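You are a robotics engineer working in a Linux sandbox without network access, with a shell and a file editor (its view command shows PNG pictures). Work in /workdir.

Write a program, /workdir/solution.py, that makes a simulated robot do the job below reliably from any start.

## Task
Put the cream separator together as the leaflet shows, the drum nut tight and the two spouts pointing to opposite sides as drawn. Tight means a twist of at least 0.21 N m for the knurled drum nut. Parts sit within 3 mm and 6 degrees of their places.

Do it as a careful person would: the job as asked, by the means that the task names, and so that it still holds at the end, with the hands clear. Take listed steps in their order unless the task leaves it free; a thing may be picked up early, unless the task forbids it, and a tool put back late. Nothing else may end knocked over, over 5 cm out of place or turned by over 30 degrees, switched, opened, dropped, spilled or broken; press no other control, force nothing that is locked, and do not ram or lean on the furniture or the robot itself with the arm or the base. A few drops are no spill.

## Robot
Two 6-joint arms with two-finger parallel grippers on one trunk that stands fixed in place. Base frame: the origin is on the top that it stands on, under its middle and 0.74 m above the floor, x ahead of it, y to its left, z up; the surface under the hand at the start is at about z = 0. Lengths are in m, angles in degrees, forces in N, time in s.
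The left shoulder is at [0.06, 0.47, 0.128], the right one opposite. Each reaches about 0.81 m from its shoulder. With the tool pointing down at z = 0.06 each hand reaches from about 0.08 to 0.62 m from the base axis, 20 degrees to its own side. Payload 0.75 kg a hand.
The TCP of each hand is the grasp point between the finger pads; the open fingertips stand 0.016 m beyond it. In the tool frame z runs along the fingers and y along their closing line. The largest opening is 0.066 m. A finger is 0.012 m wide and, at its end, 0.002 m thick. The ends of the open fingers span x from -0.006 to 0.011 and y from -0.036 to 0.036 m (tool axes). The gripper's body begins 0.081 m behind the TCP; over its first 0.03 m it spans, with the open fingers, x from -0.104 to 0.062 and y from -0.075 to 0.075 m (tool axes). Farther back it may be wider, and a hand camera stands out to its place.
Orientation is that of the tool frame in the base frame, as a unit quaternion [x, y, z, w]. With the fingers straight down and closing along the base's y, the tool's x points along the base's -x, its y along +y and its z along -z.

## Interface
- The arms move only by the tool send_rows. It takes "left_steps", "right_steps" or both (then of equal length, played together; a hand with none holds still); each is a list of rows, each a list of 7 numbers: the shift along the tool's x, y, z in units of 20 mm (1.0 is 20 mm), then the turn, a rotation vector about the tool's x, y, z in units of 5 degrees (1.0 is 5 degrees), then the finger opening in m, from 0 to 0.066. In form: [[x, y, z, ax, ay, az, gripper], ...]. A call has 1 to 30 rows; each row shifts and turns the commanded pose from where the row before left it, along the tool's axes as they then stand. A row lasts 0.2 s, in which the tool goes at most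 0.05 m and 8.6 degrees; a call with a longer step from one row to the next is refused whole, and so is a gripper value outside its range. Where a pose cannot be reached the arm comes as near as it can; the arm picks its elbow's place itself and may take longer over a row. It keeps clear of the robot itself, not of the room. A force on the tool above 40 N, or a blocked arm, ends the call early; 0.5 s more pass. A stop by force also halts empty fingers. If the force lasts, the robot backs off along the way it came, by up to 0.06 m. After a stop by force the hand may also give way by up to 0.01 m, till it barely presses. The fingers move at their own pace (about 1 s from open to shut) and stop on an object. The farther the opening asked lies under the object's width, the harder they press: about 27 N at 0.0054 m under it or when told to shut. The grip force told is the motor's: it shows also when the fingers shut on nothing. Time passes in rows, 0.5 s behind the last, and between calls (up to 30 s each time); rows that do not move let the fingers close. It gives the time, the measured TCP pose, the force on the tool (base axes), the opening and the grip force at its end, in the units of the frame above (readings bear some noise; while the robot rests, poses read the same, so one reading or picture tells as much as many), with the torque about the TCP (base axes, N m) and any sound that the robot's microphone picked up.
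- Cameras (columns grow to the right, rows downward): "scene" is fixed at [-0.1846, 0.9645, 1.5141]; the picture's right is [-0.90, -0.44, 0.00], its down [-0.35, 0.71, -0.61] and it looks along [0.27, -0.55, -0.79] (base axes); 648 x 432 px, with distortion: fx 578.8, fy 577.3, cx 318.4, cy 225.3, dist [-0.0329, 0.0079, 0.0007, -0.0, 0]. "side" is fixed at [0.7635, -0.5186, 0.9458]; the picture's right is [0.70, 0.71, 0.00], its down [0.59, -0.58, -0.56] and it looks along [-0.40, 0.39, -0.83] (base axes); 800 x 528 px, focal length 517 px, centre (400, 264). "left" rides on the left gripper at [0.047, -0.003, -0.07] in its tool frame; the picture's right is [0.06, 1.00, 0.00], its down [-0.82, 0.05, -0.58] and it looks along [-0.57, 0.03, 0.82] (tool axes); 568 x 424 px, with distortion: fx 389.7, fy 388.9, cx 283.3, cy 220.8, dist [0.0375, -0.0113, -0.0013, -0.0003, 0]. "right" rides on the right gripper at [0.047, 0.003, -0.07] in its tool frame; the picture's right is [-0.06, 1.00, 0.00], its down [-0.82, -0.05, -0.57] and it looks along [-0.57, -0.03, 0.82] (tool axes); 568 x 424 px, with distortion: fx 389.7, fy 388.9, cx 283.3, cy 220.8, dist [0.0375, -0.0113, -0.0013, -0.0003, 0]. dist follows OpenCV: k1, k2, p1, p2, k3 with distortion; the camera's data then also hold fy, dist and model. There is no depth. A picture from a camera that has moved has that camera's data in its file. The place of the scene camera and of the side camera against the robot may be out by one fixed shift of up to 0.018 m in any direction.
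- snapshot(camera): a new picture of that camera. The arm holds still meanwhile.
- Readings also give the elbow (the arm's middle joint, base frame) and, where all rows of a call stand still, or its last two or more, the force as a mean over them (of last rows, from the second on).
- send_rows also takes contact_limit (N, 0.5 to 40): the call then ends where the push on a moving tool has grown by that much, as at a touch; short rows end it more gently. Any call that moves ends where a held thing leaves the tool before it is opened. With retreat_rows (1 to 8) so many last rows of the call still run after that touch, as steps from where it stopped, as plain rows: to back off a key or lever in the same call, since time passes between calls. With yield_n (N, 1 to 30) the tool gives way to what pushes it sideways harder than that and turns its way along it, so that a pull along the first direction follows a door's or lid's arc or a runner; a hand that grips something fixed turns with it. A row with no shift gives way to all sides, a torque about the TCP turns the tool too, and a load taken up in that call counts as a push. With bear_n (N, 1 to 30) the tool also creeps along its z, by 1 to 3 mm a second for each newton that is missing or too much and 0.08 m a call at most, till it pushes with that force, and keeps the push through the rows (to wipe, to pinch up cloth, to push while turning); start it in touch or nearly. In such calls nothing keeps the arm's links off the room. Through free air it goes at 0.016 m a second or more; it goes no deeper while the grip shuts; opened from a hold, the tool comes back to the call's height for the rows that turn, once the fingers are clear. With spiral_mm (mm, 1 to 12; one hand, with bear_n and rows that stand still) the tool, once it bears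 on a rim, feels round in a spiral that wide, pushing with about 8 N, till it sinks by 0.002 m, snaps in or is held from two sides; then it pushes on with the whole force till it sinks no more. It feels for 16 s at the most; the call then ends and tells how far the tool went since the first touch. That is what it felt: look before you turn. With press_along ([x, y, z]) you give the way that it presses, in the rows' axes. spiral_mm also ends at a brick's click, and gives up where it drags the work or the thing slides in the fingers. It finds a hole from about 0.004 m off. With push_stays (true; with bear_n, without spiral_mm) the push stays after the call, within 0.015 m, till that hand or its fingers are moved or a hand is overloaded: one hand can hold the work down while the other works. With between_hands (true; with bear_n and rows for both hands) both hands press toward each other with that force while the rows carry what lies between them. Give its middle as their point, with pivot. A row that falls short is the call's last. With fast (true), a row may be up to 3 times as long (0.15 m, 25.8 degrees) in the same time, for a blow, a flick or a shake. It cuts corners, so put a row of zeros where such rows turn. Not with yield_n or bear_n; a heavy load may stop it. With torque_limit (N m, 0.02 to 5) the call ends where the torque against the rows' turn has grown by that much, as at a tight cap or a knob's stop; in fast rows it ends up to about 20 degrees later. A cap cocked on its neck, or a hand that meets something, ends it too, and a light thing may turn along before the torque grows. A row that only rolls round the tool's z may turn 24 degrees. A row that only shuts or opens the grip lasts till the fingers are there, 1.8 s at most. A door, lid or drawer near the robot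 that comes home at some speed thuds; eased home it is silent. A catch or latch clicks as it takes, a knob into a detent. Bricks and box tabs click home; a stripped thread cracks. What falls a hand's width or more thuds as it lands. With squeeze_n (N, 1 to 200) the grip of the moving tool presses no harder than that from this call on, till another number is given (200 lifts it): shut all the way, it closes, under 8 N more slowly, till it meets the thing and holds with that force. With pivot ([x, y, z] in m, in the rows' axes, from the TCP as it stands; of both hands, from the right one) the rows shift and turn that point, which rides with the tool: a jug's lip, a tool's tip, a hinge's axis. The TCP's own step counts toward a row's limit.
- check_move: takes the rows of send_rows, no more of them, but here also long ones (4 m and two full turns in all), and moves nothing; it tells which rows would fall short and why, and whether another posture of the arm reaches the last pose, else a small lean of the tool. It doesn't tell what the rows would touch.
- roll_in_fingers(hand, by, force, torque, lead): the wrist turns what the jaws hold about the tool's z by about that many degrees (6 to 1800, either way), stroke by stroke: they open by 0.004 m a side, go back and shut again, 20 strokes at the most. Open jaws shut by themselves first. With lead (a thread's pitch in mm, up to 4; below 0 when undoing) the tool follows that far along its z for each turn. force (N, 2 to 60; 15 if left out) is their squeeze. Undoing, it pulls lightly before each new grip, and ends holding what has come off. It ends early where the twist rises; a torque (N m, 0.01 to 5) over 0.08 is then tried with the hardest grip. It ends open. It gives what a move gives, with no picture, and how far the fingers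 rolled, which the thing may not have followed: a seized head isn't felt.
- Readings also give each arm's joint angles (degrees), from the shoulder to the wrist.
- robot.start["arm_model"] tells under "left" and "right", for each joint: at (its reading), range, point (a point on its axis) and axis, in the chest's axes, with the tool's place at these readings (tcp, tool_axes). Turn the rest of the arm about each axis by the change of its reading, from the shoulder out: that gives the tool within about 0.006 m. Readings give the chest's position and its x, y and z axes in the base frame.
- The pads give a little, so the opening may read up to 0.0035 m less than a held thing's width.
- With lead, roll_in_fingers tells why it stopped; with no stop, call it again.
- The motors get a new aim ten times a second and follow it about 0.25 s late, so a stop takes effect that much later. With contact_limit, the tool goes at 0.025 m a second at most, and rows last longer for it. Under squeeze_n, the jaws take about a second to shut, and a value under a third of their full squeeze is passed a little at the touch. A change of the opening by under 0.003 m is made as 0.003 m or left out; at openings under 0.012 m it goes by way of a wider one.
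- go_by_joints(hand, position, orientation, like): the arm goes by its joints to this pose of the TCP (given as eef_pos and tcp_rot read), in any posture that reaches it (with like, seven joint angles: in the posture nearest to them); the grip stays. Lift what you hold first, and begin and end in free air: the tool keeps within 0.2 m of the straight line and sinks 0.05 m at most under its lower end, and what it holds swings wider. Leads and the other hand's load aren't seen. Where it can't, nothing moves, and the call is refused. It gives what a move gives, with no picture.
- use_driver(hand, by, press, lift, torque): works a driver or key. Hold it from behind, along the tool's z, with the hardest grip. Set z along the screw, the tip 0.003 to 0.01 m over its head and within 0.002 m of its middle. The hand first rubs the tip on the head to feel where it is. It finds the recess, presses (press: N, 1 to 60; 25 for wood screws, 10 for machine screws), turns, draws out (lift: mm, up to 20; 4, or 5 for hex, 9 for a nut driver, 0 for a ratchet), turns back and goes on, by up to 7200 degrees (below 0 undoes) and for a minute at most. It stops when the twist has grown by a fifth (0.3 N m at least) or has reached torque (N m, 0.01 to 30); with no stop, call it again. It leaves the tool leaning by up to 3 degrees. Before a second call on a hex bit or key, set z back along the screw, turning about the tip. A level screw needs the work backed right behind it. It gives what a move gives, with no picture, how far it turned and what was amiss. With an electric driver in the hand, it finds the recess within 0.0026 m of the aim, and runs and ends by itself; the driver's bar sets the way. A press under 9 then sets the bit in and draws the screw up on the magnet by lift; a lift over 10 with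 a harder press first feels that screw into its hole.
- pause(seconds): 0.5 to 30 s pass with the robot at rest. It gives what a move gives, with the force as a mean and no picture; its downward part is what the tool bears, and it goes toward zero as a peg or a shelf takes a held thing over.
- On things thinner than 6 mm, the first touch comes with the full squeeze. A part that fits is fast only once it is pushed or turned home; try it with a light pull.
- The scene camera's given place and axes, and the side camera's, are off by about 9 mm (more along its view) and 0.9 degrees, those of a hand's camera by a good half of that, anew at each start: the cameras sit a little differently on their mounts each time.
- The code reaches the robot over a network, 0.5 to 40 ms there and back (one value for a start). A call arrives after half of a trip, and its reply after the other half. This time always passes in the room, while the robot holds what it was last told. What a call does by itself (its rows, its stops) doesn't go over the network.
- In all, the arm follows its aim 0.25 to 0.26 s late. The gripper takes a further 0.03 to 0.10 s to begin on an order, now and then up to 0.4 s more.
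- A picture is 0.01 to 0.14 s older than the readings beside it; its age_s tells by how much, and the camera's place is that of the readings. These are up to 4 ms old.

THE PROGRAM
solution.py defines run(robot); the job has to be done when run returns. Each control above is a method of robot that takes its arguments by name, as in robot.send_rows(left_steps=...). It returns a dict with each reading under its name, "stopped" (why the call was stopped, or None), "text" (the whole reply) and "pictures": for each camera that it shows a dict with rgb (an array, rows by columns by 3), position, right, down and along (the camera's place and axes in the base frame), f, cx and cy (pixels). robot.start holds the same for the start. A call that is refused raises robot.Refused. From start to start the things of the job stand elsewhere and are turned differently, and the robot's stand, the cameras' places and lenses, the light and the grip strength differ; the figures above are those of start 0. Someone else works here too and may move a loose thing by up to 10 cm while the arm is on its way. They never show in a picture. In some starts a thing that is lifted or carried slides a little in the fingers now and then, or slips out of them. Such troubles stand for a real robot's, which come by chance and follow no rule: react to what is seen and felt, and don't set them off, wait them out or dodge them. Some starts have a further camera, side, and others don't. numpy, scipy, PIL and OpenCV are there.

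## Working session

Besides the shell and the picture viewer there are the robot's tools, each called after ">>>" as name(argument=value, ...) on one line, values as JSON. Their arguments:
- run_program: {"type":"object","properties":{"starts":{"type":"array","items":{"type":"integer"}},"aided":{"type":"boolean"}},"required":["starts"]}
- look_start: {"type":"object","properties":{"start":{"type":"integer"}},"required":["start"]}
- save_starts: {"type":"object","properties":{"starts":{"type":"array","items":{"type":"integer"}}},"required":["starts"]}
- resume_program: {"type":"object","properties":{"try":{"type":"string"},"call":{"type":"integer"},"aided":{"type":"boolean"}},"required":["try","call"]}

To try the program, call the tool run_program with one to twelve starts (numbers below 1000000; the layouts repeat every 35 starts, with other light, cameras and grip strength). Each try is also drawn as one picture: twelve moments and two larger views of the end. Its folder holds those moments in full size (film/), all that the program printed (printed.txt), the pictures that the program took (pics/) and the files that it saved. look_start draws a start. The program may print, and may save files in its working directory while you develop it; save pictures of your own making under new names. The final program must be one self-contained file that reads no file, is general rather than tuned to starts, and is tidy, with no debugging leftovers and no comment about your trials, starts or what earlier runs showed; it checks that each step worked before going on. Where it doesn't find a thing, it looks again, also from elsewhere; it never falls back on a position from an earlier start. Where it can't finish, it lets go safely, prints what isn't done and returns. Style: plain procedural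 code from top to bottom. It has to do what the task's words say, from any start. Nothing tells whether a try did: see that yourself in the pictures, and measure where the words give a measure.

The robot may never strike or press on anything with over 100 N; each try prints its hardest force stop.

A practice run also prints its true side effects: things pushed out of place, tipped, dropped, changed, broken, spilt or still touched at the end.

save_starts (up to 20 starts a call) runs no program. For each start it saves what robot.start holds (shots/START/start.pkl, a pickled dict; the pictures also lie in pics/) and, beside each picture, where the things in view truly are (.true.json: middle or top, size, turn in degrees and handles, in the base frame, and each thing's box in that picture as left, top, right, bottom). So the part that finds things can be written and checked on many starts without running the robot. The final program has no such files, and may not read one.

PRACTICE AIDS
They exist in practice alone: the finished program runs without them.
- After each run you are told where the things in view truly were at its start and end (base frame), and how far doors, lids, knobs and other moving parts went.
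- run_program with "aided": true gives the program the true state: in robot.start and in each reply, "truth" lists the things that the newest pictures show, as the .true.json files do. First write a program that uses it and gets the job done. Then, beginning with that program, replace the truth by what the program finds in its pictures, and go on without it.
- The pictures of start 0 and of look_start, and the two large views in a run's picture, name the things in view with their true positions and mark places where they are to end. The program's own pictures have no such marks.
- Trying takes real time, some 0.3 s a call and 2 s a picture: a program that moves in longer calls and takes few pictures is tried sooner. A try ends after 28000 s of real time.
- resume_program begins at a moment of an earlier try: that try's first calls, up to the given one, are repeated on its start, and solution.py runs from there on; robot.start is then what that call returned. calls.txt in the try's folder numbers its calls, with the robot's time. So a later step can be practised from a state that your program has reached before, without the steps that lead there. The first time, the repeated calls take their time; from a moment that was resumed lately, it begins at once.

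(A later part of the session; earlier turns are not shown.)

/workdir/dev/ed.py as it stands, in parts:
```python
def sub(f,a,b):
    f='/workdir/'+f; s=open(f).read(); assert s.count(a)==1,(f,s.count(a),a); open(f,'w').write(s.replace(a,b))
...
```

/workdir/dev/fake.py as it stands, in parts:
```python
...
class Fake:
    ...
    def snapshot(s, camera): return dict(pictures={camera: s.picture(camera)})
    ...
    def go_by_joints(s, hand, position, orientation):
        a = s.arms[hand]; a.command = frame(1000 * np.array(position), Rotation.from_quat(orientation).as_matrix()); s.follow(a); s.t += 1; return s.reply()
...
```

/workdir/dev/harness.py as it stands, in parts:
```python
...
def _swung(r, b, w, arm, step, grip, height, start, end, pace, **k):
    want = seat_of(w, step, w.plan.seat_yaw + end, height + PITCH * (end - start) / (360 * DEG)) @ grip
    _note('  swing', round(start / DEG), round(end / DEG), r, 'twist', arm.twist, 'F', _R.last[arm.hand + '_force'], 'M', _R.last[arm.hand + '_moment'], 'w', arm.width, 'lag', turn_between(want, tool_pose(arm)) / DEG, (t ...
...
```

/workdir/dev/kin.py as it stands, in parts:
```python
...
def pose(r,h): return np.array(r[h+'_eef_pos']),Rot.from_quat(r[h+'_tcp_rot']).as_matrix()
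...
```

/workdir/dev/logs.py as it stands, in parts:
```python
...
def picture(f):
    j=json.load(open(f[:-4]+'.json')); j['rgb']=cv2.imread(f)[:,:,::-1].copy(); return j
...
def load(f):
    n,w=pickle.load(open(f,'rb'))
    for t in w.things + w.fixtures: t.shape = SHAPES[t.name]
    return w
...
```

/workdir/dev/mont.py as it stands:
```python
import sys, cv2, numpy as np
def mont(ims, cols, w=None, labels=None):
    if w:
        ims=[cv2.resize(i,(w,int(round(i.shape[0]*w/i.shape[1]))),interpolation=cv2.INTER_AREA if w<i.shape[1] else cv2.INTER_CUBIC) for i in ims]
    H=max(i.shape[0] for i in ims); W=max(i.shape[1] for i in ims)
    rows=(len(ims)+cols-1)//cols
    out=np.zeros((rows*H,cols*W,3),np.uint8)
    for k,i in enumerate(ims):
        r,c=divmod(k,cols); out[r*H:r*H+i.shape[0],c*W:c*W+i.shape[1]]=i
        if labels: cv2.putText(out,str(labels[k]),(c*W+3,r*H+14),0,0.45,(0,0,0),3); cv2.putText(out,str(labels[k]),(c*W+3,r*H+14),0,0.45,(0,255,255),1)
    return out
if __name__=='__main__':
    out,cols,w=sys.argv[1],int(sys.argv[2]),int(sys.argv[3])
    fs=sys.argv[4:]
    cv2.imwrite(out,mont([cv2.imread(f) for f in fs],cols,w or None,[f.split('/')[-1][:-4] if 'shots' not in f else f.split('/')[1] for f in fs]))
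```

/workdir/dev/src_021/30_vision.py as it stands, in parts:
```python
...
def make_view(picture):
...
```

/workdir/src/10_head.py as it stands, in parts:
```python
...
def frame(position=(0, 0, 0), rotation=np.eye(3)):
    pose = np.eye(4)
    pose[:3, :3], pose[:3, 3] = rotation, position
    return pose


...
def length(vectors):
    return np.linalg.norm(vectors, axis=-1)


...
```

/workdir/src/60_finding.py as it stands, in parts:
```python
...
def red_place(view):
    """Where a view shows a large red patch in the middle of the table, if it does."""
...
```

```bash
cd /workdir; sed -n 331,600p src/70_handling.py; cat src/90_main.py
```

```text
def put_in(w, arm, step):
    """Lowers the part in short stages, so that it does not press hard where it catches, and feels
    for the way in where it does. Tells whether it gets down."""
    end, aim = step.drop or -1.5, holding_at(w, arm, step, step.entry + 3)
    presses = [dict(rows=5, bear_n=2)] + [dict(rows=2, bear_n=5, spiral_mm=3)] * step.feel
    for stop in [stop for stop in (*(step.entry - np.array([4.5, 11, 17.5])), 6) if stop > end + 2.5] + [end]:
        way, enough = height_above(arm, step) - stop, max(stop, 0) + (3.5 if stop == step.drop else 2.3)
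        if way > 1.5:
            lower(w, arm, aim, way)
            aim = raised(aim, -way)
        for options in presses:
            if height_above(arm, step) > enough:
                press_down(w, arm, **options)
                aim = frame(tool_pose(arm)[:3, 3], aim[:3, :3])
        if height_above(arm, step) > enough:
            return False
    if step.name in ("bottom", "tap"):
        measure_hold(w, arm, step, snapshot(w, arm))
    return height_above(arm, step) < max(step.drop, 0) + 4


def swing(w, arm, step, grip, height, start, end):
    """Turns the hand about the machine's axis from one angle to another, the way that the thread
    leads from this height."""
    angles = start + (end - start) * eased(int(abs(end - start) / (7.8 * DEG) + 2.2))
    path = [joints_for(arm, seat_of(w, step, w.plan.seat_yaw + angle,
                                    height + PITCH * (angle - start) / (360 * DEG)) @ grip) for angle in angles]
    if any(q is None for q in path):
        raise Mishap("a turn is out of reach")
    drive(w, arm, path, arm.opening > 0)


def turn_nut(w, arm, step, height, stages):
    """One stroke on the nut, in so many stages. Gives the highest twist that is felt after one."""
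    angles, twist = np.linspace(step.stroke / 2, -step.stroke / 2, stages + 1), 0.0
    set_fingers(w, arm, 0, step.squeeze)
    for start, end in zip(angles, angles[1:]):
        swing(w, arm, step, w.plan.grip, height + PITCH * (start - angles[0]) / (360 * DEG), start, end)
        twist = max(twist, (-arm.twist - WRIST_FRICTION) / np.cos(w.plan.tilt))
        if twist > 1.4 * TIGHT:
            break
    set_fingers(w, arm, step.opening)
    renew_aim(w, arm)
    swing(w, arm, step, w.plan.grip, height - 0.5, end, angles[0])
    return twist


def screw_down(w, arm, step, nut):
    """Turns the nut on, stroke by stroke, until it sits on the hood and is tight. The fingers
    slip over its knurl before they can harm the thread."""
    def around(height):
        return seat_of(w, step, w.plan.seat_yaw + step.stroke / 2, height) @ w.plan.grip

    heights, twists, arm.opening = [nut.pose[2, 3] - step.seat], [0.0], step.opening
    travel(w, arm, around(heights[0] + rise_of(step)))
    glide(w, arm, around(heights[0]), 5)
    while max(twists) < 1.4 * TIGHT and sum(twist > 1.05 * TIGHT for twist in twists) < 3:
        settle(w, arm, around(heights[-1]), TIPS, 1.8, 1.5, 3)
        heights.append(measure_height(w, arm, step, nut, heights[-1]))
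        if len(heights) > 9 and heights[-1] > heights[-9] - 1:
            w.placed = None if heights[-1] > step.drop else nut
            raise Mishap("the nut does not get tight")
        stuck = len(heights) > 5 and heights[-1] > heights[-5] - 0.6
        twists.append(turn_nut(w, arm, step, heights[-1], 14 if heights[-1] < 0.9 or stuck else 1))
    height = measure_height(w, arm, step, nut, heights[-1])
    glide(w, arm, around(height + rise_of(step) + CLEAR), 7)
    if height > 2.5:
        raise Mishap("the nut is tight before it is down")
    nut.pose, nut.state = seat_of(w, step, 0, height), "seated"


def measure_height(w, arm, step, thing, height):
    """How far the part between the open fingers is above its place."""
    view, thing.pose = snapshot(w, arm), seat_of(w, step, w.plan.seat_yaw, height)
    study(w, view)
    fit = locate(view, thing.shape, thing.pose, 3)
    if not convincing(view, thing.shape, fit, 0.45):
        if height > step.drop:
            thing.state, w.placed = "gone", None
        raise Mishap(f"the {step.name} is not seen")
    thing.pose = aligned(thing.pose, fit.pose)
    return fit.pose[2, 3] - step.seat


def let_go(w, arm, step):
    """Opens the fingers and lifts them off the part."""
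    thing, pose = arm.held, tool_pose(arm)
    thing.pose, thing.state, arm.held = pose @ arm.hold, "loose", None
    set_fingers(w, arm, min(step.width + (9 if step.wall else 14), WIDE))
    glide(w, arm, raised(pose, rise_of(step) + CLEAR), 7)
    return thing


def put_back(w, arm, step):
    """Sets the held part down where it stood."""
    pose = w.home @ invert(arm.hold)
    travel(w, arm, raised(pose, 35))
    glide(w, arm, raised(pose, 2), 5)
    press_down(w, arm, rows=5, bear_n=2)
    thing = let_go(w, arm, step)
    thing.pose, thing.state, thing.hits = w.home, "standing", 1.5


def look_at_seat(w, arm, step, thing, swing=0.0):
    """Measures a part that was let go on the machine. Gives a sighting if it is seen there."""
    form, others = thing.shape, present(w, thing)
    seat = thing.pose = seat_of(w, step, w.plan.seat_yaw)
    view = look_closely(w, arm, thing, w.plan.place_yaw + swing, min(w.plan.tilt, 20 * DEG))
    study(w, view, mate_of(w, step))
    fit, w.measured = locate(view, form, seat, 3, others), arm
    if not convincing(view, form, fit, 0.6):
        poses = [moved(seat, height * Z, (x * DEG, y * DEG, 0))
                 for x, y, height in grid(span(24, 6), span(24, 6), np.arange(0, step.entry + 8, 10))]
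        fit = best_fit(view, form, fit, poses, sight_shifts(view, seat, 8, 6), others)
    if not convincing(view, form, fit, 0.45):
        return None
    thing.pose = aligned(seat, fit.pose)
    return make_sighting(view, thing, fit)


def astray(w, step, thing):
    """By what angle a spout points beside where the leaflet wants it."""
    return wrap(yaw_of(thing.pose) - yaw_of(w.base.pose) - step.yaw)


def in_place(w, step, thing):
    """Whether a part is on its seat."""
    miss = (thing.pose - seat_of(w, step, 0))[:3, 3]
    if step.name == "seal":
        return length(miss[:2]) < 1.1 and lean_of(thing.pose) < 2.5 * DEG
    return length(miss[:2]) < 3 and abs(miss[2]) < 2.5 and lean_of(thing.pose) < 4 * DEG


def easiest(w, ways, opening, *but):
    """Of these ways, each an arm, a cost and the poses that it passes, the arm and poses that suit
    best. The last pose is the one that touches a part."""
    best = (np.inf, None, None)
    for arm, cost, poses in ways:
        cost += strain(arm, poses)
        if cost < best[0]:
            best = min(best, (cost + crowding(w, arm, poses[:-1], [opening], *but), arm, poses), key=lambda way: way[0])
    if best[1] is None:
        raise Mishap("a part cannot be put right")
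    return take_turn(w, best[1]), best[2]


def push_to_middle(w, step, thing):
    """Pushes the seal off the step that it rides on, with the slanted back of a finger."""
    x, y = (thing.pose - seat_of(w, step, 0))[:2, 3]
    outside, ways = 39 + np.hypot(x, y), []
    for tilt, side, askew in grid((35 * DEG, 42 * DEG, 49 * DEG), (-1, 1), span(30, 15) * DEG):
        axes, yaw = pointing(0, tilt), np.arctan2(y, x) - side * 90 * DEG + askew
        poses = [seat_of(w, step, yaw) @ frame([0, side * radius, height] - axes @ (12.4, -side * 9.3, -2), axes)
                 for radius, height in ((outside, 24), (outside, 4), (27.5, 4))]
        ways += [(arm, (askew / (12 * DEG)) ** 2, poses) for arm in w.arms.values()]
    arm, (over, beside, inside) = easiest(w, ways, 0, thing)
    set_fingers(w, arm, 0, 10)
    travel(w, arm, over)
    glide(w, arm, beside, 6)
    glide(w, arm, inside, 3, False)
    glide(w, arm, beside, 6, False)
    glide(w, arm, over, 6)
    park(w, arm)


def point_spout(w, step, thing):
    """Looks along a spout's channel and, while it points astray, leads it round between the fingers."""
    for _ in range(6):
        before, ways = thing.pose.copy(), []
        for tilt, askew in grid(np.arange(35, 66, 10) * DEG, span(20, 20) * DEG):
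            axes = pointing(np.pi + askew, tilt)
            poses = [before @ frame([97, 0, thing.shape.box[0, 2] + 2] - axes @ (TIPS + back * Z), axes)
                     for back in (110, 45, 0, 0)]
            ways += [(arm, (askew / (12 * DEG)) ** 2, poses) for arm in w.arms.values()]
        arm, (far, near, astride, _) = easiest(w, ways, WIDE, thing)
        arm.opening = WIDE
        travel(w, arm, far)
        read_yaw(w, thing, study(w, snapshot(w, arm)))
        if abs(astray(w, step, thing)) < 2.5 * DEG:
            return
        found, spin = wrap(yaw_of(thing.pose) - yaw_of(before)), -np.clip(astray(w, step, thing), -15 * DEG, 15 * DEG)
        if abs(found) < 15 * DEG and arm is w.working:
            travel(w, arm, turned_about(near, before[:3, 3], found * Z))
            glide(w, arm, turned_about(astride, before[:3, 3], found * Z), 6)
            set_fingers(w, arm, 21 if abs(astride[:3, 1] @ before[:3, 0]) < 0.1 else 27, 10)
            glide(w, arm, turned_about(astride, before[:3, 3], (found + spin) * Z), 2, False)
            set_fingers(w, arm, WIDE)
            glide(w, arm, turned_about(near, before[:3, 3], (found + spin) * Z), 8)
            thing.pose = moved(thing.pose, spin=spin * Z)
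    raise Mishap(f"the {step.name} points astray")


def check_seat(w, step, thing):
    """Looks at a part that was let go, from another side too if it seems out of its place."""
    for swing in np.array([0, 0, 0, 0, 0] if step.name == "seal" else [0, 40]) * DEG:
        sighting = look_at_seat(w, w.working, step, thing, swing)
        view = w.views[-1]
        if sighting and step.yaw is not None:
            read_yaw(w, thing, view)
        if sighting and in_place(w, step, thing):
            thing.pose, thing.state = frame(thing.pose[:3, 3], turn(yaw_of(thing.pose) * Z)), "seated"
            view.sightings.append(sighting)
            calibrate(w)
            if step.yaw is not None and abs(astray(w, step, thing)) > 3.5 * DEG:
                point_spout(w, step, thing)
            return
        if sighting and step.name == "seal":
            push_to_middle(w, step, thing)
    thing.state, thing.turned, w.placed = "loose" if sighting else "gone", step.yaw is not None, None
    raise Mishap(f"the {step.name} does not sit in its place")


def back_off(w, step):
    """After a mishap, lifts the working hand clear, with its part if it still has one."""
    arm = w.working
    if arm.held and arm.held is w.placed:
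        let_go(w, arm, step)
        return
    if arm.held and not gripping(arm, step):
        arm.held.pose, arm.held.state, arm.held = tool_pose(arm) @ arm.hold, "gone", None
    if arm.held:
        lift(w, arm, step, 10)
    elif arm.opening < WIDE:
        set_fingers(w, arm, max(arm.opening, step.opening))
        glide(w, arm, raised(tool_pose(arm), rise_of(step)), 6, False)


def set_in(w, step):
    """Fetches a part and lets it go in its place, the nut at the start of its thread."""
    if w.working.held and w.plan.tries >= 3:
        put_back(w, w.working, step)
    if not w.working.held:
        pick_up(w, step)
    arm = w.working
    w.plan.tries += 1
    bring(w, arm, step)
    if not put_in(w, arm, step):
        raise Mishap(f"the {step.name} does not go in")
    w.placed = arm.held
    if step.name == "nut":
        swing(w, arm, step, invert(arm.hold), height_above(arm, step) - 0.5, 0, -step.stroke / 2)
    let_go(w, arm, step)


def do_step(w, step):
    """Puts a part in its place and checks that it sits there."""
    if not w.placed:
        set_in(w, step)
    if step.name == "nut":
        screw_down(w, w.working, step, w.placed)
    else:
        check_seat(w, step, w.placed)
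    w.stack.append(w.placed)
    w.placed = None
    forget_pictures(w)


# ---------------------------------------------------------------------------------------------
# The job

def wake(robot):
    fixtures = [make_thing("pole", frame())] + [make_thing("arm foot", frame(place * [1, 1, 0]))
                                                for place in SHOULDER.values()]
    w = Record(robot=robot, arms={hand: make_arm(hand) for hand in HANDS}, working=None, things=[], views=[],
               fixtures=fixtures, floor=100.0, base=None, stack=[], plan=None, home=None, placed=None,
               measured=None)
    take_reading(w, robot.start)
    for hand, arm in w.arms.items():
        arm.command = read_pose(robot.start, hand)
        find_mount(arm, robot.start["pictures"][hand])
    return w


def persist(w, action, step):
    """Does something for a step of the leaflet, beginning anew after each mishap."""
    for attempt in range(10):
        try:
            if attempt:
                back_off(w, step)
            return action(w, step)
        except Mishap as mishap:
            reason = str(mishap)
    raise Mishap(reason)


def check_spout(w, step):
    point_spout(w, step, next(thing for thing in w.stack if thing.name == step.name))


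def clear_hands(w):
    """Sets down what a hand still holds and takes the hands aside."""
    arm, step = w.working, STEPS[min(len(w.stack), len(STEPS) - 1)]
    for action in (back_off, lambda *_: arm.held and put_back(w, arm, step), lambda *_: park(w, arm)):
        try:
            action(w, step)
        except Mishap as mishap:
            print(f"The {arm.hand} hand may not be clear: {mishap}.")


def run(robot):
    w = wake(robot)
    try:
        survey(w)
        for step in STEPS[len(w.stack):]:
            persist(w, do_step, step)
        for step in STEPS[:]:
            if step.yaw is not None:
                persist(w, check_spout, step)
        print("The cream separator is put together.")
    except Mishap as mishap:
        undone = dict.fromkeys(step.name for step in STEPS[len(w.stack):]) or ["the way the spouts point"]
        print(f"Stopped, since {mishap}. Not done: {', '.join(undone)}.")
    if w.working:
        clear_hands(w)
```

```bash
cd /workdir; cat dev/harness.py dev/fake.py dev/e3.py dev/build.sh dev/nt.sh dev/logs.py dev/ed.py
```

```text
# ===== practice harness (not part of the final program) =====
import pickle as _pickle, time as _time, traceback as _tb, os as _os, json as _json
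np.set_printoptions(precision=2, suppress=True, linewidth=220)
_CFG = globals().get('_CFG', {})
_CFG.update(_CFG.get('per', {}).get(int(''.join(c for c in _os.environ.get('LAY', _os.getcwd().split('start')[-1]) if c.isdigit()) or -1), {}))
class _Stop(BaseException): pass
class _Logged:
    def __init__(s, robot, n=0):
        s._r = robot; s.start = robot.start; s.Refused = robot.Refused; s.n = n; s.t = robot.start.get('t', 0)
        s.log = [dict(n=n, name='start', args={}, r=s._strip(robot.start))]; s.last = robot.start
    def _strip(s, r):
        r = dict(r); r['pictures'] = {k: {a: b for a, b in v.items() if a != 'rgb'} for k, v in (r.get('pictures') or {}).items()}; return r
    def __getattr__(s, name):
        f = getattr(s._r, name)
        def call(**k):
            s.n += 1
            try: r = f(**k)
            except Exception as e:
                s.log.append(dict(n=s.n, name=name, args=k, r=None, err=str(e))); _note('REFUSED', name, str(e)[:200]); raise
            s.t = r.get('t', s.t); s.log.append(dict(n=s.n, name=name, args=k, r=s._strip(r)))
            if 't' in r: s.last = r
            head = r.get('text', '').split('t: ')[0].strip()
            if r.get('stopped') or (head and name != 'snapshot'): _note('  reply', name, (head or r['stopped'])[:300])
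            for line in r.get('text', '').split('\n'):
                if 'sound' in line.lower(): _note('  SOUND', line[:200])
            return r
        return call
    def save(s): _pickle.dump(s.log, open('log.pkl', 'wb'))
_R = None; _W = None
def _note(*a):
    open('notes.txt', 'a').write(f'{_R.n if _R else 0} {_R.t if _R else 0:.0f} ' + ' '.join(str(round(float(x), 2)) if isinstance(x, (float, np.floating)) else str(x) for x in a) + '\n')
def _wrap(name, after=None, before=None):
    if name not in globals(): return
    f = globals()[name]
    def g(*a, **k):
        b = before(*a, **k) if before else None
        r = f(*a, **k)
        if after: after(r, b, *a, **k)
        return r
    globals()[name] = g
def _pose(p): return f'{p[:3, 3]} lean {np.array([p[0, 2], p[1, 2]]) / DEG}'
def _overlay(w, view, extra=()):
    im = view.rgb[:, :, ::-1].copy()
    items = [(s.thing.shape, view.pose @ s.pose, f'{s.thing.name} {s.trust:.1f}', (0, 255, 0), s.thing) for s in view.sightings] + list(extra)
    for form, pose, label, col, th in items:
        px = project(view, visible_edges(view, form, pose, present(w, th) if th is not None else ())[0])
        for u in (px + .5).astype(int): im[u[1], u[0]] = col
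        if len(px): u = tuple(px.mean(0).astype(int).tolist()); cv2.putText(im, label, (u[0] - 30, u[1]), 0, .4, (0, 0, 0), 3); cv2.putText(im, label, (u[0] - 30, u[1]), 0, .4, (0, 255, 255), 1)
    _os.makedirs('ov', exist_ok=True); cv2.imwrite(f'ov/{view.n:04d}.jpg', im, [1, 88])
def _snap(view, b, w, arm):
    view.n, view.width = _R.n, arm.width; _os.makedirs('vw', exist_ok=True); cv2.imwrite(f'vw/{view.n:04d}.png', view.rgb[:, :, ::-1]); _overlay(w, view)
def _study(r, b, w, view, *a):
    _note('  view', view.n, view.arm.hand, 'play', view.play / DEG, ' '.join(f'{s.thing.name}:{s.trust:.2f}' + ('' if s.thing.state != 'seated' else str(((view.pose @ s.pose) - s.thing.pose)[:3, 3].round(1))) for s in view.sightings), 'missed', [t.name for t in present(w) if t.misses])
    _overlay(w, view)
def _held(ok, b, w, arm, step, view):
    if not ok: _note('  held NOT SEEN', view.arm.hand); return
    fit = _FIT; view.held = (step.name, invert(view.pose) @ arm.held.pose)
    _note('  held', view.arm.hand, 'q %.2f share %.2f' % (fit.quality, fit.share), 'change', (arm.hold - b)[:3, 3], turn_between(b, arm.hold) / DEG, 'fit-hold', (view.pose @ _SIGHT.pose - arm.held.pose)[:3, 3], 'lean', arm.held.pose[:2, 2] / DEG, 'w', arm.width)
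    _overlay(w, view, [(arm.held.shape, arm.held.pose, 'held', (255, 0, 255), arm.held)])
def _settle(r, b, w, arm, pose, point, *a):
    _note('  settle', _R.n - b[0], 'first', b[1], 'end', carry(tool_pose(arm), point) - carry(pose, point), turn_between(pose, tool_pose(arm)) / DEG)
def _plan(p, b, w, step, thing):
    _note('PLAN', step.name, thing.pose[:3, 3].round(), p and (p.arm.hand, 'tilt', round(p.tilt / DEG), 'pick', round(wrap(p.pick_yaw) / DEG), 'place', round(p.place_yaw / DEG), 'cost', round(float(p.cost), 1)), 'cpu', _time.process_time() - b)
def _save(w, tag):
    d = Record(**{**vars(w), 'robot': None}); keep = [(v, dict(vars(v))) for v in w.views]; forget_pictures(w)
    _os.makedirs('ck', exist_ok=True); _pickle.dump((_R.n, d), open(f'ck/{_R.n:04d}_{tag}.pkl'.replace(' ', ''), 'wb'))
    for v, k in keep: vars(v).update(k)
    _note('CHECKPOINT', tag, 'cpu', round(_time.process_time()), _time.strftime('%H:%M:%S'), 'MB', __import__('resource').getrusage(0).ru_maxrss // 1024); _R.save()
    if tag == _CFG.get('stop'): raise _Stop
def _surveyed(r, b, w):
    _note('SURVEY', len(w.views), 'missing', missing(w), '|'.join(f'{t.name} {t.pose[:2, 3].round()} h{t.hits:.1f}' + (f' yaw {yaw_of(t.pose) / DEG:.0f}' if t.turned else '') for t in present(w)), 'leaflet', w.fixtures[-1].pose[:2, 3].round(), round(np.arctan2(-w.fixtures[-1].pose[0, 1], w.fixtures[-1].pose[1, 1]) / DEG))
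    _save(w, 'survey')
def _seat(s, b, w, arm, step, thing, *a):
    _note('SEAT', step.name, bool(s) and round(_FIT.quality, 2), step.seat, _pose(moved(thing.pose, -w.base.pose[:3, 3])), 'mate', (mate_of(w, step).pose - w.base.pose)[:2, 3]); _overlay(w, w.views[-1], [(thing.shape, thing.pose, '', (255, 0, 255), thing)])
_wrap('snapshot', _snap); _wrap('study', _study); _wrap('survey', _surveyed); _wrap('look_at_seat', _seat); _wrap('push_to_middle', lambda *a: _note('  pushed'))
def _made(s, b, view, thing, fit):
    global _FIT, _SIGHT
    if thing.state in ('held', 'loose'): _FIT, _SIGHT = fit, s
_wrap('make_sighting', _made)
_wrap('turn_nut', lambda r, b, w, arm, step, h, n: _note('  NUT', h, n, 'twist', r))
_wrap('point_spout', lambda r, b, w, step, t: _note('  POINTED', step.name, yaw_of(t.pose) / DEG))
_wrap('clear_way', lambda r, b, *a: _time.process_time() - b > 1.5 and _note('  slow way', len(r), _time.process_time() - b), lambda *a: _time.process_time())
_wrap('put_back', lambda *a: _note('  PUT BACK'))
_wrap('measure_hold', _held, lambda w, arm, *a: arm.hold.copy())
_wrap('find_yaw', lambda r, b, w, thing, views: _note('  yaw', thing.name, r, b / DEG, '->', yaw_of(thing.pose) / DEG), lambda w, thing, views: yaw_of(thing.pose))
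_wrap('press_down', lambda r, b, w, arm, **k: _state(arm, _STEP, f'press {k}'))
def _stepped(w, step, *a):
    global _STEP; _STEP = step
_wrap('settle', _settle, lambda w, arm, pose, point, *a: (_R.n, carry(tool_pose(arm), point) - carry(pose, point)))
_wrap('choose_grip', _plan, lambda *a: _time.process_time())
_wrap('set_fingers', lambda r, b, w, arm, *a: _note('  fingers', a, 'width', arm.width, 'force', _R.last[arm.hand + '_grip_force']))
def _state(arm, step, tag):
    p = tool_pose(arm) @ arm.hold
    _note('  state', tag, (p - seat_of(_W, step, 0))[:3, 3], 'yaw', yaw_of(p) / DEG, 'lean', p[:2, 2] / DEG, 'F', _R.last[arm.hand + '_force'], 'M', _R.last[arm.hand + '_moment'], 'w', arm.width)
_wrap('lower', lambda r, b, w, arm, start, way: _state(arm, _STEP, f'lower {way:.1f}'))
_wrap('pick_up', lambda r, b, w, step: _save(w, f'hold{len(w.stack)}'))
_wrap('do_step', lambda r, b, w, *a: _save(w, f'done{len(w.stack)}'), _stepped)
_wrap('bring', lambda r, b, w, *a: _save(w, f'entry{len(w.stack)}'))
def _swung(r, b, w, arm, step, grip, height, start, end, pace, **k):
    want = seat_of(w, step, w.plan.seat_yaw + end, height + PITCH * (end - start) / (360 * DEG)) @ grip
    _note('  swing', round(start / DEG), round(end / DEG), r, 'twist', arm.twist, 'F', _R.last[arm.hand + '_force'], 'M', _R.last[arm.hand + '_moment'], 'w', arm.width, 'lag', turn_between(want, tool_pose(arm)) / DEG, (tool_pose(arm) - want)[:3, 3])
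_wrap('swing', _swung)
_wrap('measure_height', lambda r, b, w, arm, step, thing, h: (_note('  height', h, '->', r, _pose(moved(thing.pose, -w.base.pose[:3, 3]))), _overlay(w, w.views[-1], [(thing.shape, thing.pose, '', (255, 0, 255), thing)])))
_mishap_init = lambda s, *a: (_note('MISHAP', *a), Exception.__init__(s, *a))[1]
Mishap.__init__ = _mishap_init
def _load(robot):
    n, w = _pickle.load(open(_CFG['resume'], 'rb')); w.robot = robot; robot.n = n
    for t in w.things + w.fixtures: t.shape = SHAPES[t.name]
    vars(w).setdefault('home', None); vars(w).setdefault('placed', None)
    for h, a in w.arms.items():
        for k, v in vars(make_arm(h)).items(): vars(a).setdefault(k, v)
    return w
if 'only' in _CFG:
    class _Steps(list):
        def __getitem__(s, k): return [list(s)[i] for i in _CFG['only']][k]
    STEPS = _Steps(STEPS)
def _woke(w, *a):
    global _W; _W = w
if _CFG.get('resume'): wake = _load; survey = lambda w: None
_wrap('wake', _woke)
_run = run
def run(robot):
    global _R
    _R = robot = _Logged(robot)
    try: globals().get('experiment', _run)(robot)
    except _Stop: pass
    except Exception: print(_tb.format_exc()[-700:]); _note(_tb.format_exc())
    finally:
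        if _W is not None: _CFG['stop'] = None; _save(_W, 'end')
        print('calls', robot.n, 't', robot.t, 'cpu', round(_time.process_time()), 'steps', _W and len(_W.stack))
"""Offline stand-in for the robot (own renderer, no physics), for testing the program's logic."""
import sys, os, pickle, shutil, json
sys.path.insert(0, '/workdir/dev')
import glob
os.environ['LAY'] = sys.argv[1]
_CFG = eval(os.environ.get('CFG', 'dict()'))
exec(''.join(open(f).read() for f in sorted(glob.glob('/workdir/src/*.py'))) + (open(os.environ['EXTRA']).read() if 'EXTRA' in os.environ else '') + open('/workdir/dev/harness.py').read())
COL = dict(red=(150, 35, 35), white=(225, 225, 225), black=(40, 40, 42), yellow=(200, 165, 40), blue=(50, 110, 190), orange=(235, 115, 35))
def quads(form):
    Q = []; a = np.linspace(0, 2 * np.pi, 41); c = np.c_[np.cos(a), np.sin(a), 0 * a]
    P = form.profile
    for p0, p1 in zip(P, P[1:]):
        L = np.linspace(p0, p1, int(length(p1 - p0) / 12) + 2)
        for (r0, z0), (r1, z1) in zip(L, L[1:]):
            A, B = c * r0 + z0 * Z, c * r1 + z1 * Z; Q.append(np.stack([A[:-1], A[1:], B[1:], B[:-1]], 1))
    return np.concatenate(Q)
def boxq(lo, hi):
    g = grid(*zip(lo, hi)); return g[[[0, 1, 3, 2], [4, 6, 7, 5], [0, 4, 5, 1], [2, 3, 7, 6], [0, 2, 6, 4], [1, 5, 7, 3]]]
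class Fake:
    class Refused(Exception): pass
    def __init__(s, lay, seed=0):
        s.rng = np.random.default_rng(seed); s.t = 0; s.things = []; s.arms = {}; s.seated = []; s.worst = (99, None)
        for n, x, y, yaw in lay['things']:
            t = make_thing(n, frame([x, y, SHAPES[n].rest], turn(yaw * DEG * Z))); t.q = quads(t.shape); s.things.append(t)
            if 'spout' in n:
                e = np.array(MARKS[n], float); t.q = np.concatenate([t.q, [[e[0][0], e[0][1], e[1][1], e[1][0]], [e[3][0], e[3][1], e[2][1], e[2][0]], [e[2][0], e[2][1], e[0][1], e[0][0]] - 7 * Z]])
            if n == 'seal':
                k = make_thing('seal stand', t.pose @ frame([0, 0, -16])); k.q = np.concatenate([boxq((-36, -40, 0), (36, 40, 6))]); k.low = True; s.things.append(k)
        x, y, yaw = lay['leaflet']; t = make_thing('leaflet', frame([x, y, 0], turn(yaw * DEG * Z) @ LEAFLET_LEAN))
        t.q = np.array([[(0, a, b), (0, a, b + 29), (0, a + 42, b + 29), (0, a + 42, b)] for a in range(-210, 210, 42) for b in range(0, 290, 29)], float); s.things.append(t)
        s.base = s.things[[t.name for t in s.things].index('base')]
        S = pickle.load(open('/workdir/shots/0/start.pkl', 'rb'))
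        for h in HANDS:
            a = make_arm(h); a.read = read_joints(S, h); a.command = chain(h, a.read)[0]; a.offsets = s.rng.normal(0, 1.8, 6) * DEG
            a.pic = {k: v for k, v in S['pictures'][h].items() if k != 'rgb'}; a.told_mount = invert(a.command) @ make_view(S['pictures'][h]).told
            a.mount = moved(a.told_mount, s.rng.normal(0, 3, 3), s.rng.normal(0, .2, 3) * DEG); a.trail = s.rng.normal(0, .08, 6) * DEG * np.ones((2, 1)); s.arms[h] = a
        s.start = s.reply(); s.start['pictures'] = {h: s.picture(h) for h in HANDS}
    def picture(s, h):
        a = s.arms[h]; told = chain(h, a.read)[0] @ a.told_mount; p = dict(a.pic, position=told[:3, 3] / 1000, right=told[:3, 0], down=told[:3, 1], along=told[:3, 2], rgb=np.zeros((424, 568, 3), np.uint8))
        v = make_view(p); v.pose = tool_pose(a) @ a.mount; eye = v.pose[:3, 3]; im = np.full((424 * 3, 568 * 3, 3), 128, np.uint8); Q = []; C = []; D = []
        for t in s.things:
            q = carry(t.pose, t.q); n = unit(np.cross(q[:, 2] - q[:, 0], q[:, 3] - q[:, 1])); ok = (local(v.pose, q)[..., 2].min(1) > 15) & ((n * (eye - q[:, 0])).sum(1) > 0)
            Q.append(q[ok]); C.append(np.outer(.7 + .28 * n[ok] @ unit(np.array([.3, .2, 1])), COL[t.shape.colour])); D.append(length(q[ok].mean(1) - eye) + 200 * hasattr(t, 'low'))
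        Q, C, D = map(np.concatenate, (Q, C, D)); px = project(v, Q); ok = (px.max(1) > 0).all(1) & (px.min(1) < v.size).all(1) & (np.abs(px).max((1, 2)) < 1500)
        px = (((px + .5) * 3 - .5) * 16).round().astype(np.int32)
        for i in np.flatnonzero(ok)[np.argsort(-D[ok])]: cv2.fillConvexPoly(im, px[i], C[i].tolist(), 8, 4)
        v.pose = a.mount; c = finger_corners(a.width)
        for side in (1, -1): cv2.fillPoly(im, [(((project(v, np.vstack([c[0] + [[0, 60, -40], [3, 60, -14], [3, 6.3, -14]], c, c[-1] + [[-9, 2.5, -24], [0, 60, -24]]]) * [1, side, 1]) + .5) * 3 - .5) * 16).round().astype(np.int32)], (30, 30, 30), 8, 4)
        im = cv2.GaussianBlur(cv2.resize(im, (568, 424), interpolation=cv2.INTER_AREA), (0, 0), .6)
        p['rgb'] = np.clip(im + s.rng.normal(0, 1.5, im.shape), 0, 255).astype(np.uint8); return p
    def reply(s, stopped=None):
        r = dict(t=round(s.t, 1), stopped=stopped, text='', pictures={})
        for h, a in s.arms.items():
            p = chain(h, a.read)[0]; j = a.read / DEG * JOINT_SIGNS[h]
            r.update({h + '_eef_pos': p[:3, 3] / 1000, h + '_tcp_rot': Rotation.from_matrix(p[:3, :3]).as_quat(), h + '_force': [0, 0, 0], h + '_moment': [0, 0, .5], h + '_gripper_width': a.width / 1000, h + '_grip_force': 0, h + '_joint angles': np.r_[j[:2], 0, j[2:]]})
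        return r
    def snapshot(s, camera): return dict(pictures={camera: s.picture(camera)})
    def follow(s, a):
        aim = unchain(a.hand, a.command); assert aim is not None and (aim > JOINT_RANGE[0]).all() and (aim < JOINT_RANGE[1]).all(), ('unreachable aim', aim)
        back, forth = trailing(a, aim); q = np.clip(a.read, aim - forth, aim - back); a.read = q + (q != a.read) * s.rng.normal(0, .04, 6) * DEG
        if a.held: a.held.pose = tool_pose(a) @ a.hold
        W = Record(things=[t for t in s.things if t.name != 'seal stand'], fixtures=[], floor=-5, arms={h: Record(held=None) for h in HANDS})
        near = [t for t in s.things if length(t.pose[:2, 3] - carry(tool_pose(a), TIPS)[:2]) < t.shape.radius + 3]
        g = room(W, a, [true_joints(a)], load_points(a) if not s.base in near else hand_points(a.width, False), *[t for t in near if t.state == 'standing' or a.held is None])[0]
        if g < s.worst[0]: s.worst = (round(float(g), 1), _R.n)
    def go_by_joints(s, hand, position, orientation):
        a = s.arms[hand]; a.command = frame(1000 * np.array(position), Rotation.from_quat(orientation).as_matrix()); s.follow(a); s.t += 1; return s.reply()
    def step_of(s, t): return [k for k in STEPS if k.name == t.name][sum(u.name == t.name for u in s.seated if u is not t) if t.name == 'disc' else 0]
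    def send_rows(s, left_steps=None, right_steps=None, **k):
        a = s.arms['left' if left_steps else 'right']; rows = left_steps or right_steps; assert len(rows) <= 30; s.t += .5
        for i, r in enumerate(rows):
            assert length(np.array(r[:3])) <= 2.5 and length(np.array(r[3:6])) <= 1.72; old = a.read
            a.command = a.command @ frame(np.array(r[:3]) * 20, turn(np.array(r[3:6]) * 5 * DEG)); s.follow(a); s.t += .2 + (len(rows) == 1)
            want = r[6] * 1000; tips = carry(tool_pose(a), TIPS)
            if a.held and want > a.width:
                t = a.held; a.held = None; t.state = 'standing'; off = length((t.pose - s.base.pose)[:2, 3])
                if off < 5: t.pose = frame([*s.base.pose[:2, 3], s.step_of(t).seat], turn(yaw_of(t.pose) * Z)); t.state = 'seated'; s.seated += [t] * (not any(t is u for u in s.seated))
                else: t.pose = frame([*t.pose[:2, 3], 0], turn(yaw_of(t.pose) * Z)); print('put down', t.name, off)
            if not a.held and want == 0:
                for t in s.things:
                    if any(k.name == t.name for k in STEPS):
                        st = s.step_of(t); p = local(t.pose, tips)
                        if abs(length(p[:2]) - st.wall) < 4 and abs(p[2] - st.tips) < 4 and (not a.held or t.pose[2, 3] > a.held.pose[2, 3]): a.held, a.hold, a.width = t, invert(tool_pose(a)) @ t.pose, st.width - 1
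            if not a.held: a.width = want
            elif length((a.held.pose - s.base.pose)[:2, 3]) < 5 and a.held.pose[2, 3] < s.step_of(a.held).seat - .3:
                d = s.step_of(a.held).seat - a.held.pose[2, 3]; a.read = unchain(a.hand, raised(chain(a.hand, a.read)[0], d)); a.held.pose = tool_pose(a) @ a.hold
                if 'contact_limit' in k:
                    a.command[2, 3] = chain(a.hand, a.read)[0][2, 3]; return s.reply(f"stopped in row {i + 1}: the force on the tool changed by as much as was asked; the commanded pose now lies on the row's line")
        return s.reply()
if __name__ == '__main__':
    LAY = json.load(open('/workdir/dev/layouts.json'))
    for k in sys.argv[1:]:
        d = f'/tmp/fake{k}'; shutil.rmtree(d, ignore_errors=True); os.makedirs(d); os.chdir(d); f = Fake(LAY[k], int(k)); run(f); print(k, 'closest', f.worst)
def persist(w, action, step):
    for attempt in range(_CFG.get('tries', 5)):
        try:
            if attempt:
                _save(w, 'mishap'); back_off(w, step)
            return action(w, step)
        except Mishap as mishap:
            reason = str(mishap)
            if 'not found' in reason: break
    _save(w, 'giveup')
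    raise Mishap(reason)
_search = search
def search(w, found, unseen, limit): _search(w, found, unseen, limit if not w.floor == 0 else 8)
#!/bin/bash
# usage: dev/build.sh "dict(stop='done1', resume='...')" [extra.py]
cd /workdir; (cat src/*.py; echo; echo "_CFG = ${1:-dict()}"; cat $2 dev/harness.py) > solution.py; python -m py_compile solution.py
#!/bin/bash
# usage: nt.sh run [from-call] [to-call]
awk -v a=${2:-0} -v b=${3:-99999} '$1>=a && $1<=b' /workdir/runs/$1/notes.txt | grep -E 'PLAN|SEAT|held|state|MISHAP|reply|pushed|PUT|NUT|POINTED|slow|FALLEN|yaw|SOUND|REFUSED|Error' | grep -v SURVEY | sed -E 's/\{.rows.: [0-9], //; s/ cpu .*//; s/ +/ /g; s/\[ /[/g; s/ \]/]/g; s/([0-9]\.[0-9])[0-9] /\1 /g; s/([0-9]\.[0-9])[0-9]\]/\1]/g; /swing/!s/ M \[.*//' | cut -c1-${W:-170}
import sys; sys.path.insert(0,'/workdir'); sys.path.insert(0,'/workdir/dev')
import glob,pickle
exec(''.join(open(f).read() for f in sorted(glob.glob('/workdir/src/*.py'))))
np.set_printoptions(precision=2,suppress=True,linewidth=220)
def trace(f):
    L=pickle.load(open(f+'/log.pkl','rb')); cmd={}; out=[]
    for l in L:
        a=l['args']
        if l['r'] is None: continue
        if l['name']=='go_by_joints':
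            h=a['hand']; cmd[h]=frame(np.array(a['position'])*1000,Rotation.from_quat(a['orientation']).as_matrix()); out.append(dict(n=l['n'],h=h,aims=[unchain(h,cmd[h])],q=read_joints(l['r'],h),r=l['r'],args=a))
        if l['name']=='send_rows':
            for h in HANDS:
                if h+'_steps' in a:
                    aims=[]
                    for r in a[h+'_steps']:
                        cmd[h]=cmd.get(h,read_pose(L[0]['r'],h))@frame(np.array(r[:3])*20,turn(np.array(r[3:6])*5*DEG)); aims.append(unchain(h,cmd[h]))
                    out.append(dict(n=l['n'],h=h,aims=aims,q=read_joints(l['r'],h),r=l['r'],args=a))
    return out
import json,os,time
from mont import mont
def picture(f):
    j=json.load(open(f[:-4]+'.json')); j['rgb']=cv2.imread(f)[:,:,::-1].copy(); return j
def draw(view,fits=(),scale=1,mask=True):
    im=cv2.resize(view.rgb[:,:,::-1],None,fx=scale,fy=scale,interpolation=cv2.INTER_CUBIC)
    if mask:
        cs,_=cv2.findContours(view.covered,cv2.RETR_LIST,cv2.CHAIN_APPROX_NONE); cv2.polylines(im,[(c*scale).astype(np.int32) for c in cs],True,(255,0,255))
    for f in fits:
        px,label=f[0],f[1]; col=f[2] if len(f)>2 else (0,255,0)
        for p in px:
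            u=((p+.5)*scale).astype(int)
            if 0<=u[0]<im.shape[1] and 0<=u[1]<im.shape[0]: im[u[1],u[0]]=col
        if len(px) and label: u=tuple((px.mean(0)*scale).astype(int).tolist()); cv2.putText(im,label,(u[0]-30,u[1]),0,.45,(0,0,0),3); cv2.putText(im,label,(u[0]-30,u[1]),0,.45,(0,255,255),1)
    return im
def load(f):
    n,w=pickle.load(open(f,'rb'))
    for t in w.things + w.fixtures: t.shape = SHAPES[t.name]
    return w
def revive(v,*runs):
    f=[f for f in (f'/workdir/runs/{run}/vw/{v.n:04d}.png' for run in runs) if os.path.exists(f)][0]
    v.rgb=cv2.imread(f)[:,:,::-1].copy(); v.light=v.directions=v.colours=None
    v.covered=finger_cover(v,Record(mount=v.arm.mount,width=getattr(v,'width',66))); return v
def zoom(view,items,scale=3,box=None):
    im=cv2.resize(view.rgb[:,:,::-1],None,fx=scale,fy=scale,interpolation=cv2.INTER_CUBIC)
    im=(255*(im/255.)**0.7).astype(np.uint8)
    for px,col in items:
        for p in px: cv2.circle(im,tuple((((p+.5)*scale-.5)*16).round().astype(int).tolist()),20,col,-1,cv2.LINE_AA,4)
    if box is None:
        a=np.vstack([px for px,_ in items]); box=np.r_[np.maximum(a.min(0)-25,0),a.max(0)+25]
    b=(np.array(box)*scale).astype(int); return im[b[1]:b[3],b[0]:b[2]]
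def sub(f,a,b):
    f='/workdir/'+f; s=open(f).read(); assert s.count(a)==1,(f,s.count(a),a); open(f,'w').write(s.replace(a,b))
def redo(f,name,text):
    import re
    f='/workdir/'+f; s=open(f).read(); m=re.search(r'^def '+name+r'\(.*?(?=^\S|\Z)',s[:],re.S|re.M)
    a=s.index('def '+name+'(') if s.startswith('def '+name+'(') else s.index('\ndef '+name+'(')+1
    m=re.search(r'\n\n\n(?=\S)',s[a:]); b=a+m.start() if m else len(s.rstrip('\n'))
    open(f,'w').write(s[:a]+text.strip('\n')+s[b:] if text.strip() else s[:a-3]+s[b:])
```

```bash
cd /workdir; python - <<'E'
import sys; sys.path.insert(0,'dev')
from ed import *
sub('dev/fake.py',"def go_by_joints(s, hand, position, orientation):","def go_by_joints(s, hand, position, orientation, like=None):")
sub('dev/fake.py',"    def snapshot(s, camera): return dict(pictures={camera: s.picture(camera)})",
"    def snapshot(s, camera): return dict(pictures={camera: s.picture(camera) if camera != 'scene' else pickle.load(open(f'/workdir/shots/{sys.argv[1]}/start.pkl', 'rb'))['pictures']['scene']})")
sub('dev/fake.py',"h + '_moment': [0, 0, .5]","h + '_moment': [0, 0, .5 * s.tight]")
sub('dev/fake.py',"s.rng = np.random.default_rng(seed); s.t = 0;","s.rng = np.random.default_rng(seed); s.t = 0; s.tight = 1;")
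E
(time EXTRA=/workdir/dev/e3.py CFG="dict(only=[0,1,2,3,11,12,13,14,15,16,17,18,19])" python dev/fake.py 0) > /tmp/f0.txt 2>&1 &
cat > /tmp/t.py <<'E'
import sys; sys.path.insert(0,'/workdir/dev')
from logs import *
for k in range(35):
    S=pickle.load(open(f'/workdir/shots/{k}/start.pkl','rb'))
    print(k, red_place(make_view(S['pictures']['scene'])), end=' | ')
E
python /tmp/t.py; wait; cat /tmp/f0.txt
```

```text
0 None | 1 [409.05 -67.63   0.  ] | 2 [422.67  31.25   0.  ] | 3 [415.56  56.01   0.  ] | 4 [ 385.65 -101.4     0.  ] | 5 [415.28 -73.49   0.  ] | 6 [423.08 -58.7    0.  ] | 7 [407.6  -25.25   0.  ] | 8 [415.6 -83.6   0. ] | 9 [394.34 -88.69   0.  ] | 10 [442.86 -94.43   0.  ] | 11 [407.44 -37.56   0.  ] | 12 [332.84 -73.18   0.  ] | 13 [425.9  -27.88   0.  ] | 14 [425.06 -37.02   0.  ] | 15 None | 16 None | 17 [397.57  28.47   0.  ] | 18 [423.23 -78.23   0.  ] | 19 None | 20 [395.3   34.15   0.  ] | 21 None | 22 [319.62 -50.05   0.  ] | 23 [402.24 -82.02   0.  ] | 24 [441.6  -43.71   0.  ] | 25 [422.27  24.44   0.  ] | 26 [339.88 -34.03   0.  ] | 27 [422.76 -36.98   0.  ] | 28 [408.82 -38.38   0.  ] | 29 [404.56 -51.58   0.  ] | 30 [386.96 -36.77   0.  ] | 31 [432.46  17.77   0.  ] | 32 [370.62 -57.95   0.  ] | 33 [341.32 -51.92   0.  ] | 34 [290.74 -82.18   0.  ] | Traceback (most recent call last):
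  File "<string>", line 2135, in run
  File "<string>", line 1986, in run
  File "<string>", line 2001, in persist
  File "<string>", line 2047, in g
  File "<string>", line 1929, in do_step
  File "<string>", line 1922, in set_in
  File "<string>", line 2048, in g
TypeError: _swung() missing 1 required positional argument: 'pace'

calls 179 t 283.1 cpu 46 steps 6
0 closest (3.5, 104)

real	0m40.970s
user	0m46.047s
sys	0m0.521s
```

```bash
cd /workdir; python - <<'E'
import sys; sys.path.insert(0,'dev')
from ed import *
sub('dev/harness.py',"def _swung(r, b, w, arm, step, grip, height, start, end, pace, **k):","def _swung(r, b, w, arm, step, grip, height, start, end):")
sub('dev/fake.py',"            if a.held and want > a.width:\n","            if a.held and a.held.name == 'nut' and want > a.width and length((a.held.pose - s.base.pose)[:2, 3]) < 5:\n                t = a.held; a.held = None; t.pose = frame([*s.base.pose[:2, 3], max(154.4, min(t.pose[2, 3], 163) - 1.2)]); s.tight = t.pose[2, 3] < 154.5; t.state = 'seated'\n            if a.held and want > a.width:\n")
sub('dev/fake.py',"s.t = 0; s.tight = 1;","s.t = 0; s.tight = 0;")
E
(time EXTRA=/workdir/dev/e3.py CFG="dict(only=[0,1,2,3,11,12,13,14,15,16,17,18,19])" python dev/fake.py 0) > /tmp/f0.txt 2>&1 &
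(time EXTRA=/workdir/dev/e3.py CFG="dict(only=[0,1,2,3,11,12,13,14,15,16,17,18,19])" python dev/fake.py 16) > /tmp/f16.txt 2>&1 &
python dev/mont.py dev/v/a.png 3 568 shots/{0,15,16,19,21,22}/pics/*scene.png; wait; cat /tmp/f0.txt /tmp/f16.txt; grep -E 'MISHAP|NUT|POINTED|slow' /tmp/fake0/notes.txt /tmp/fake16/notes.txt | cut -c1-120
```

```text
The cream separator is put together.
Traceback (most recent call last):
  File "<string>", line 2135, in run
  File "<string>", line 1995, in run
  File "<string>", line 1973, in clear_hands
  File "<string>", line 2125, in __getitem__
IndexError: list index out of range

calls 323 t 540.2 cpu 102 steps 13
0 closest (0.0, 292)

real	1m36.990s
user	1m41.453s
sys	0m0.634s
Stopped, since the float is out of reach. Not done: float, bowl, tap.
calls 249 t 414.3 cpu 75 steps 10
16 closest (3.0, 102)

real	1m14.950s
user	1m14.198s
sys	0m0.479s
/tmp/fake0/notes.txt:189 305   NUT 6.01 1 twist 0.0
/tmp/fake0/notes.txt:195 316   NUT 2.64 1 twist 0.0
/tmp/fake0/notes.txt:201 324   NUT 0.02 14 twist 0.45
/tmp/fake0/notes.txt:305 505   slow way 20 2.46
/tmp/fake0/notes.txt:320 531   POINTED skim spout 90.03
/tmp/fake0/notes.txt:323 540   POINTED cream spout -87.97
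/tmp/fake16/notes.txt:183 303   NUT 5.5 1 twist 0.0
/tmp/fake16/notes.txt:189 315   NUT 1.73 1 twist 0.0
/tmp/fake16/notes.txt:195 322   NUT -0.07 14 twist 0.45
/tmp/fake16/notes.txt:248 411 MISHAP the float is out of reach
/tmp/fake16/notes.txt:248 411 MISHAP the float is out of reach
/tmp/fake16/notes.txt:248 411 MISHAP the float is out of reach
/tmp/fake16/notes.txt:248 411 MISHAP the float is out of reach
/tmp/fake16/notes.txt:248 411 MISHAP the float is out of reach
/tmp/fake16/notes.txt:248 411 MISHAP the float is out of reach
```

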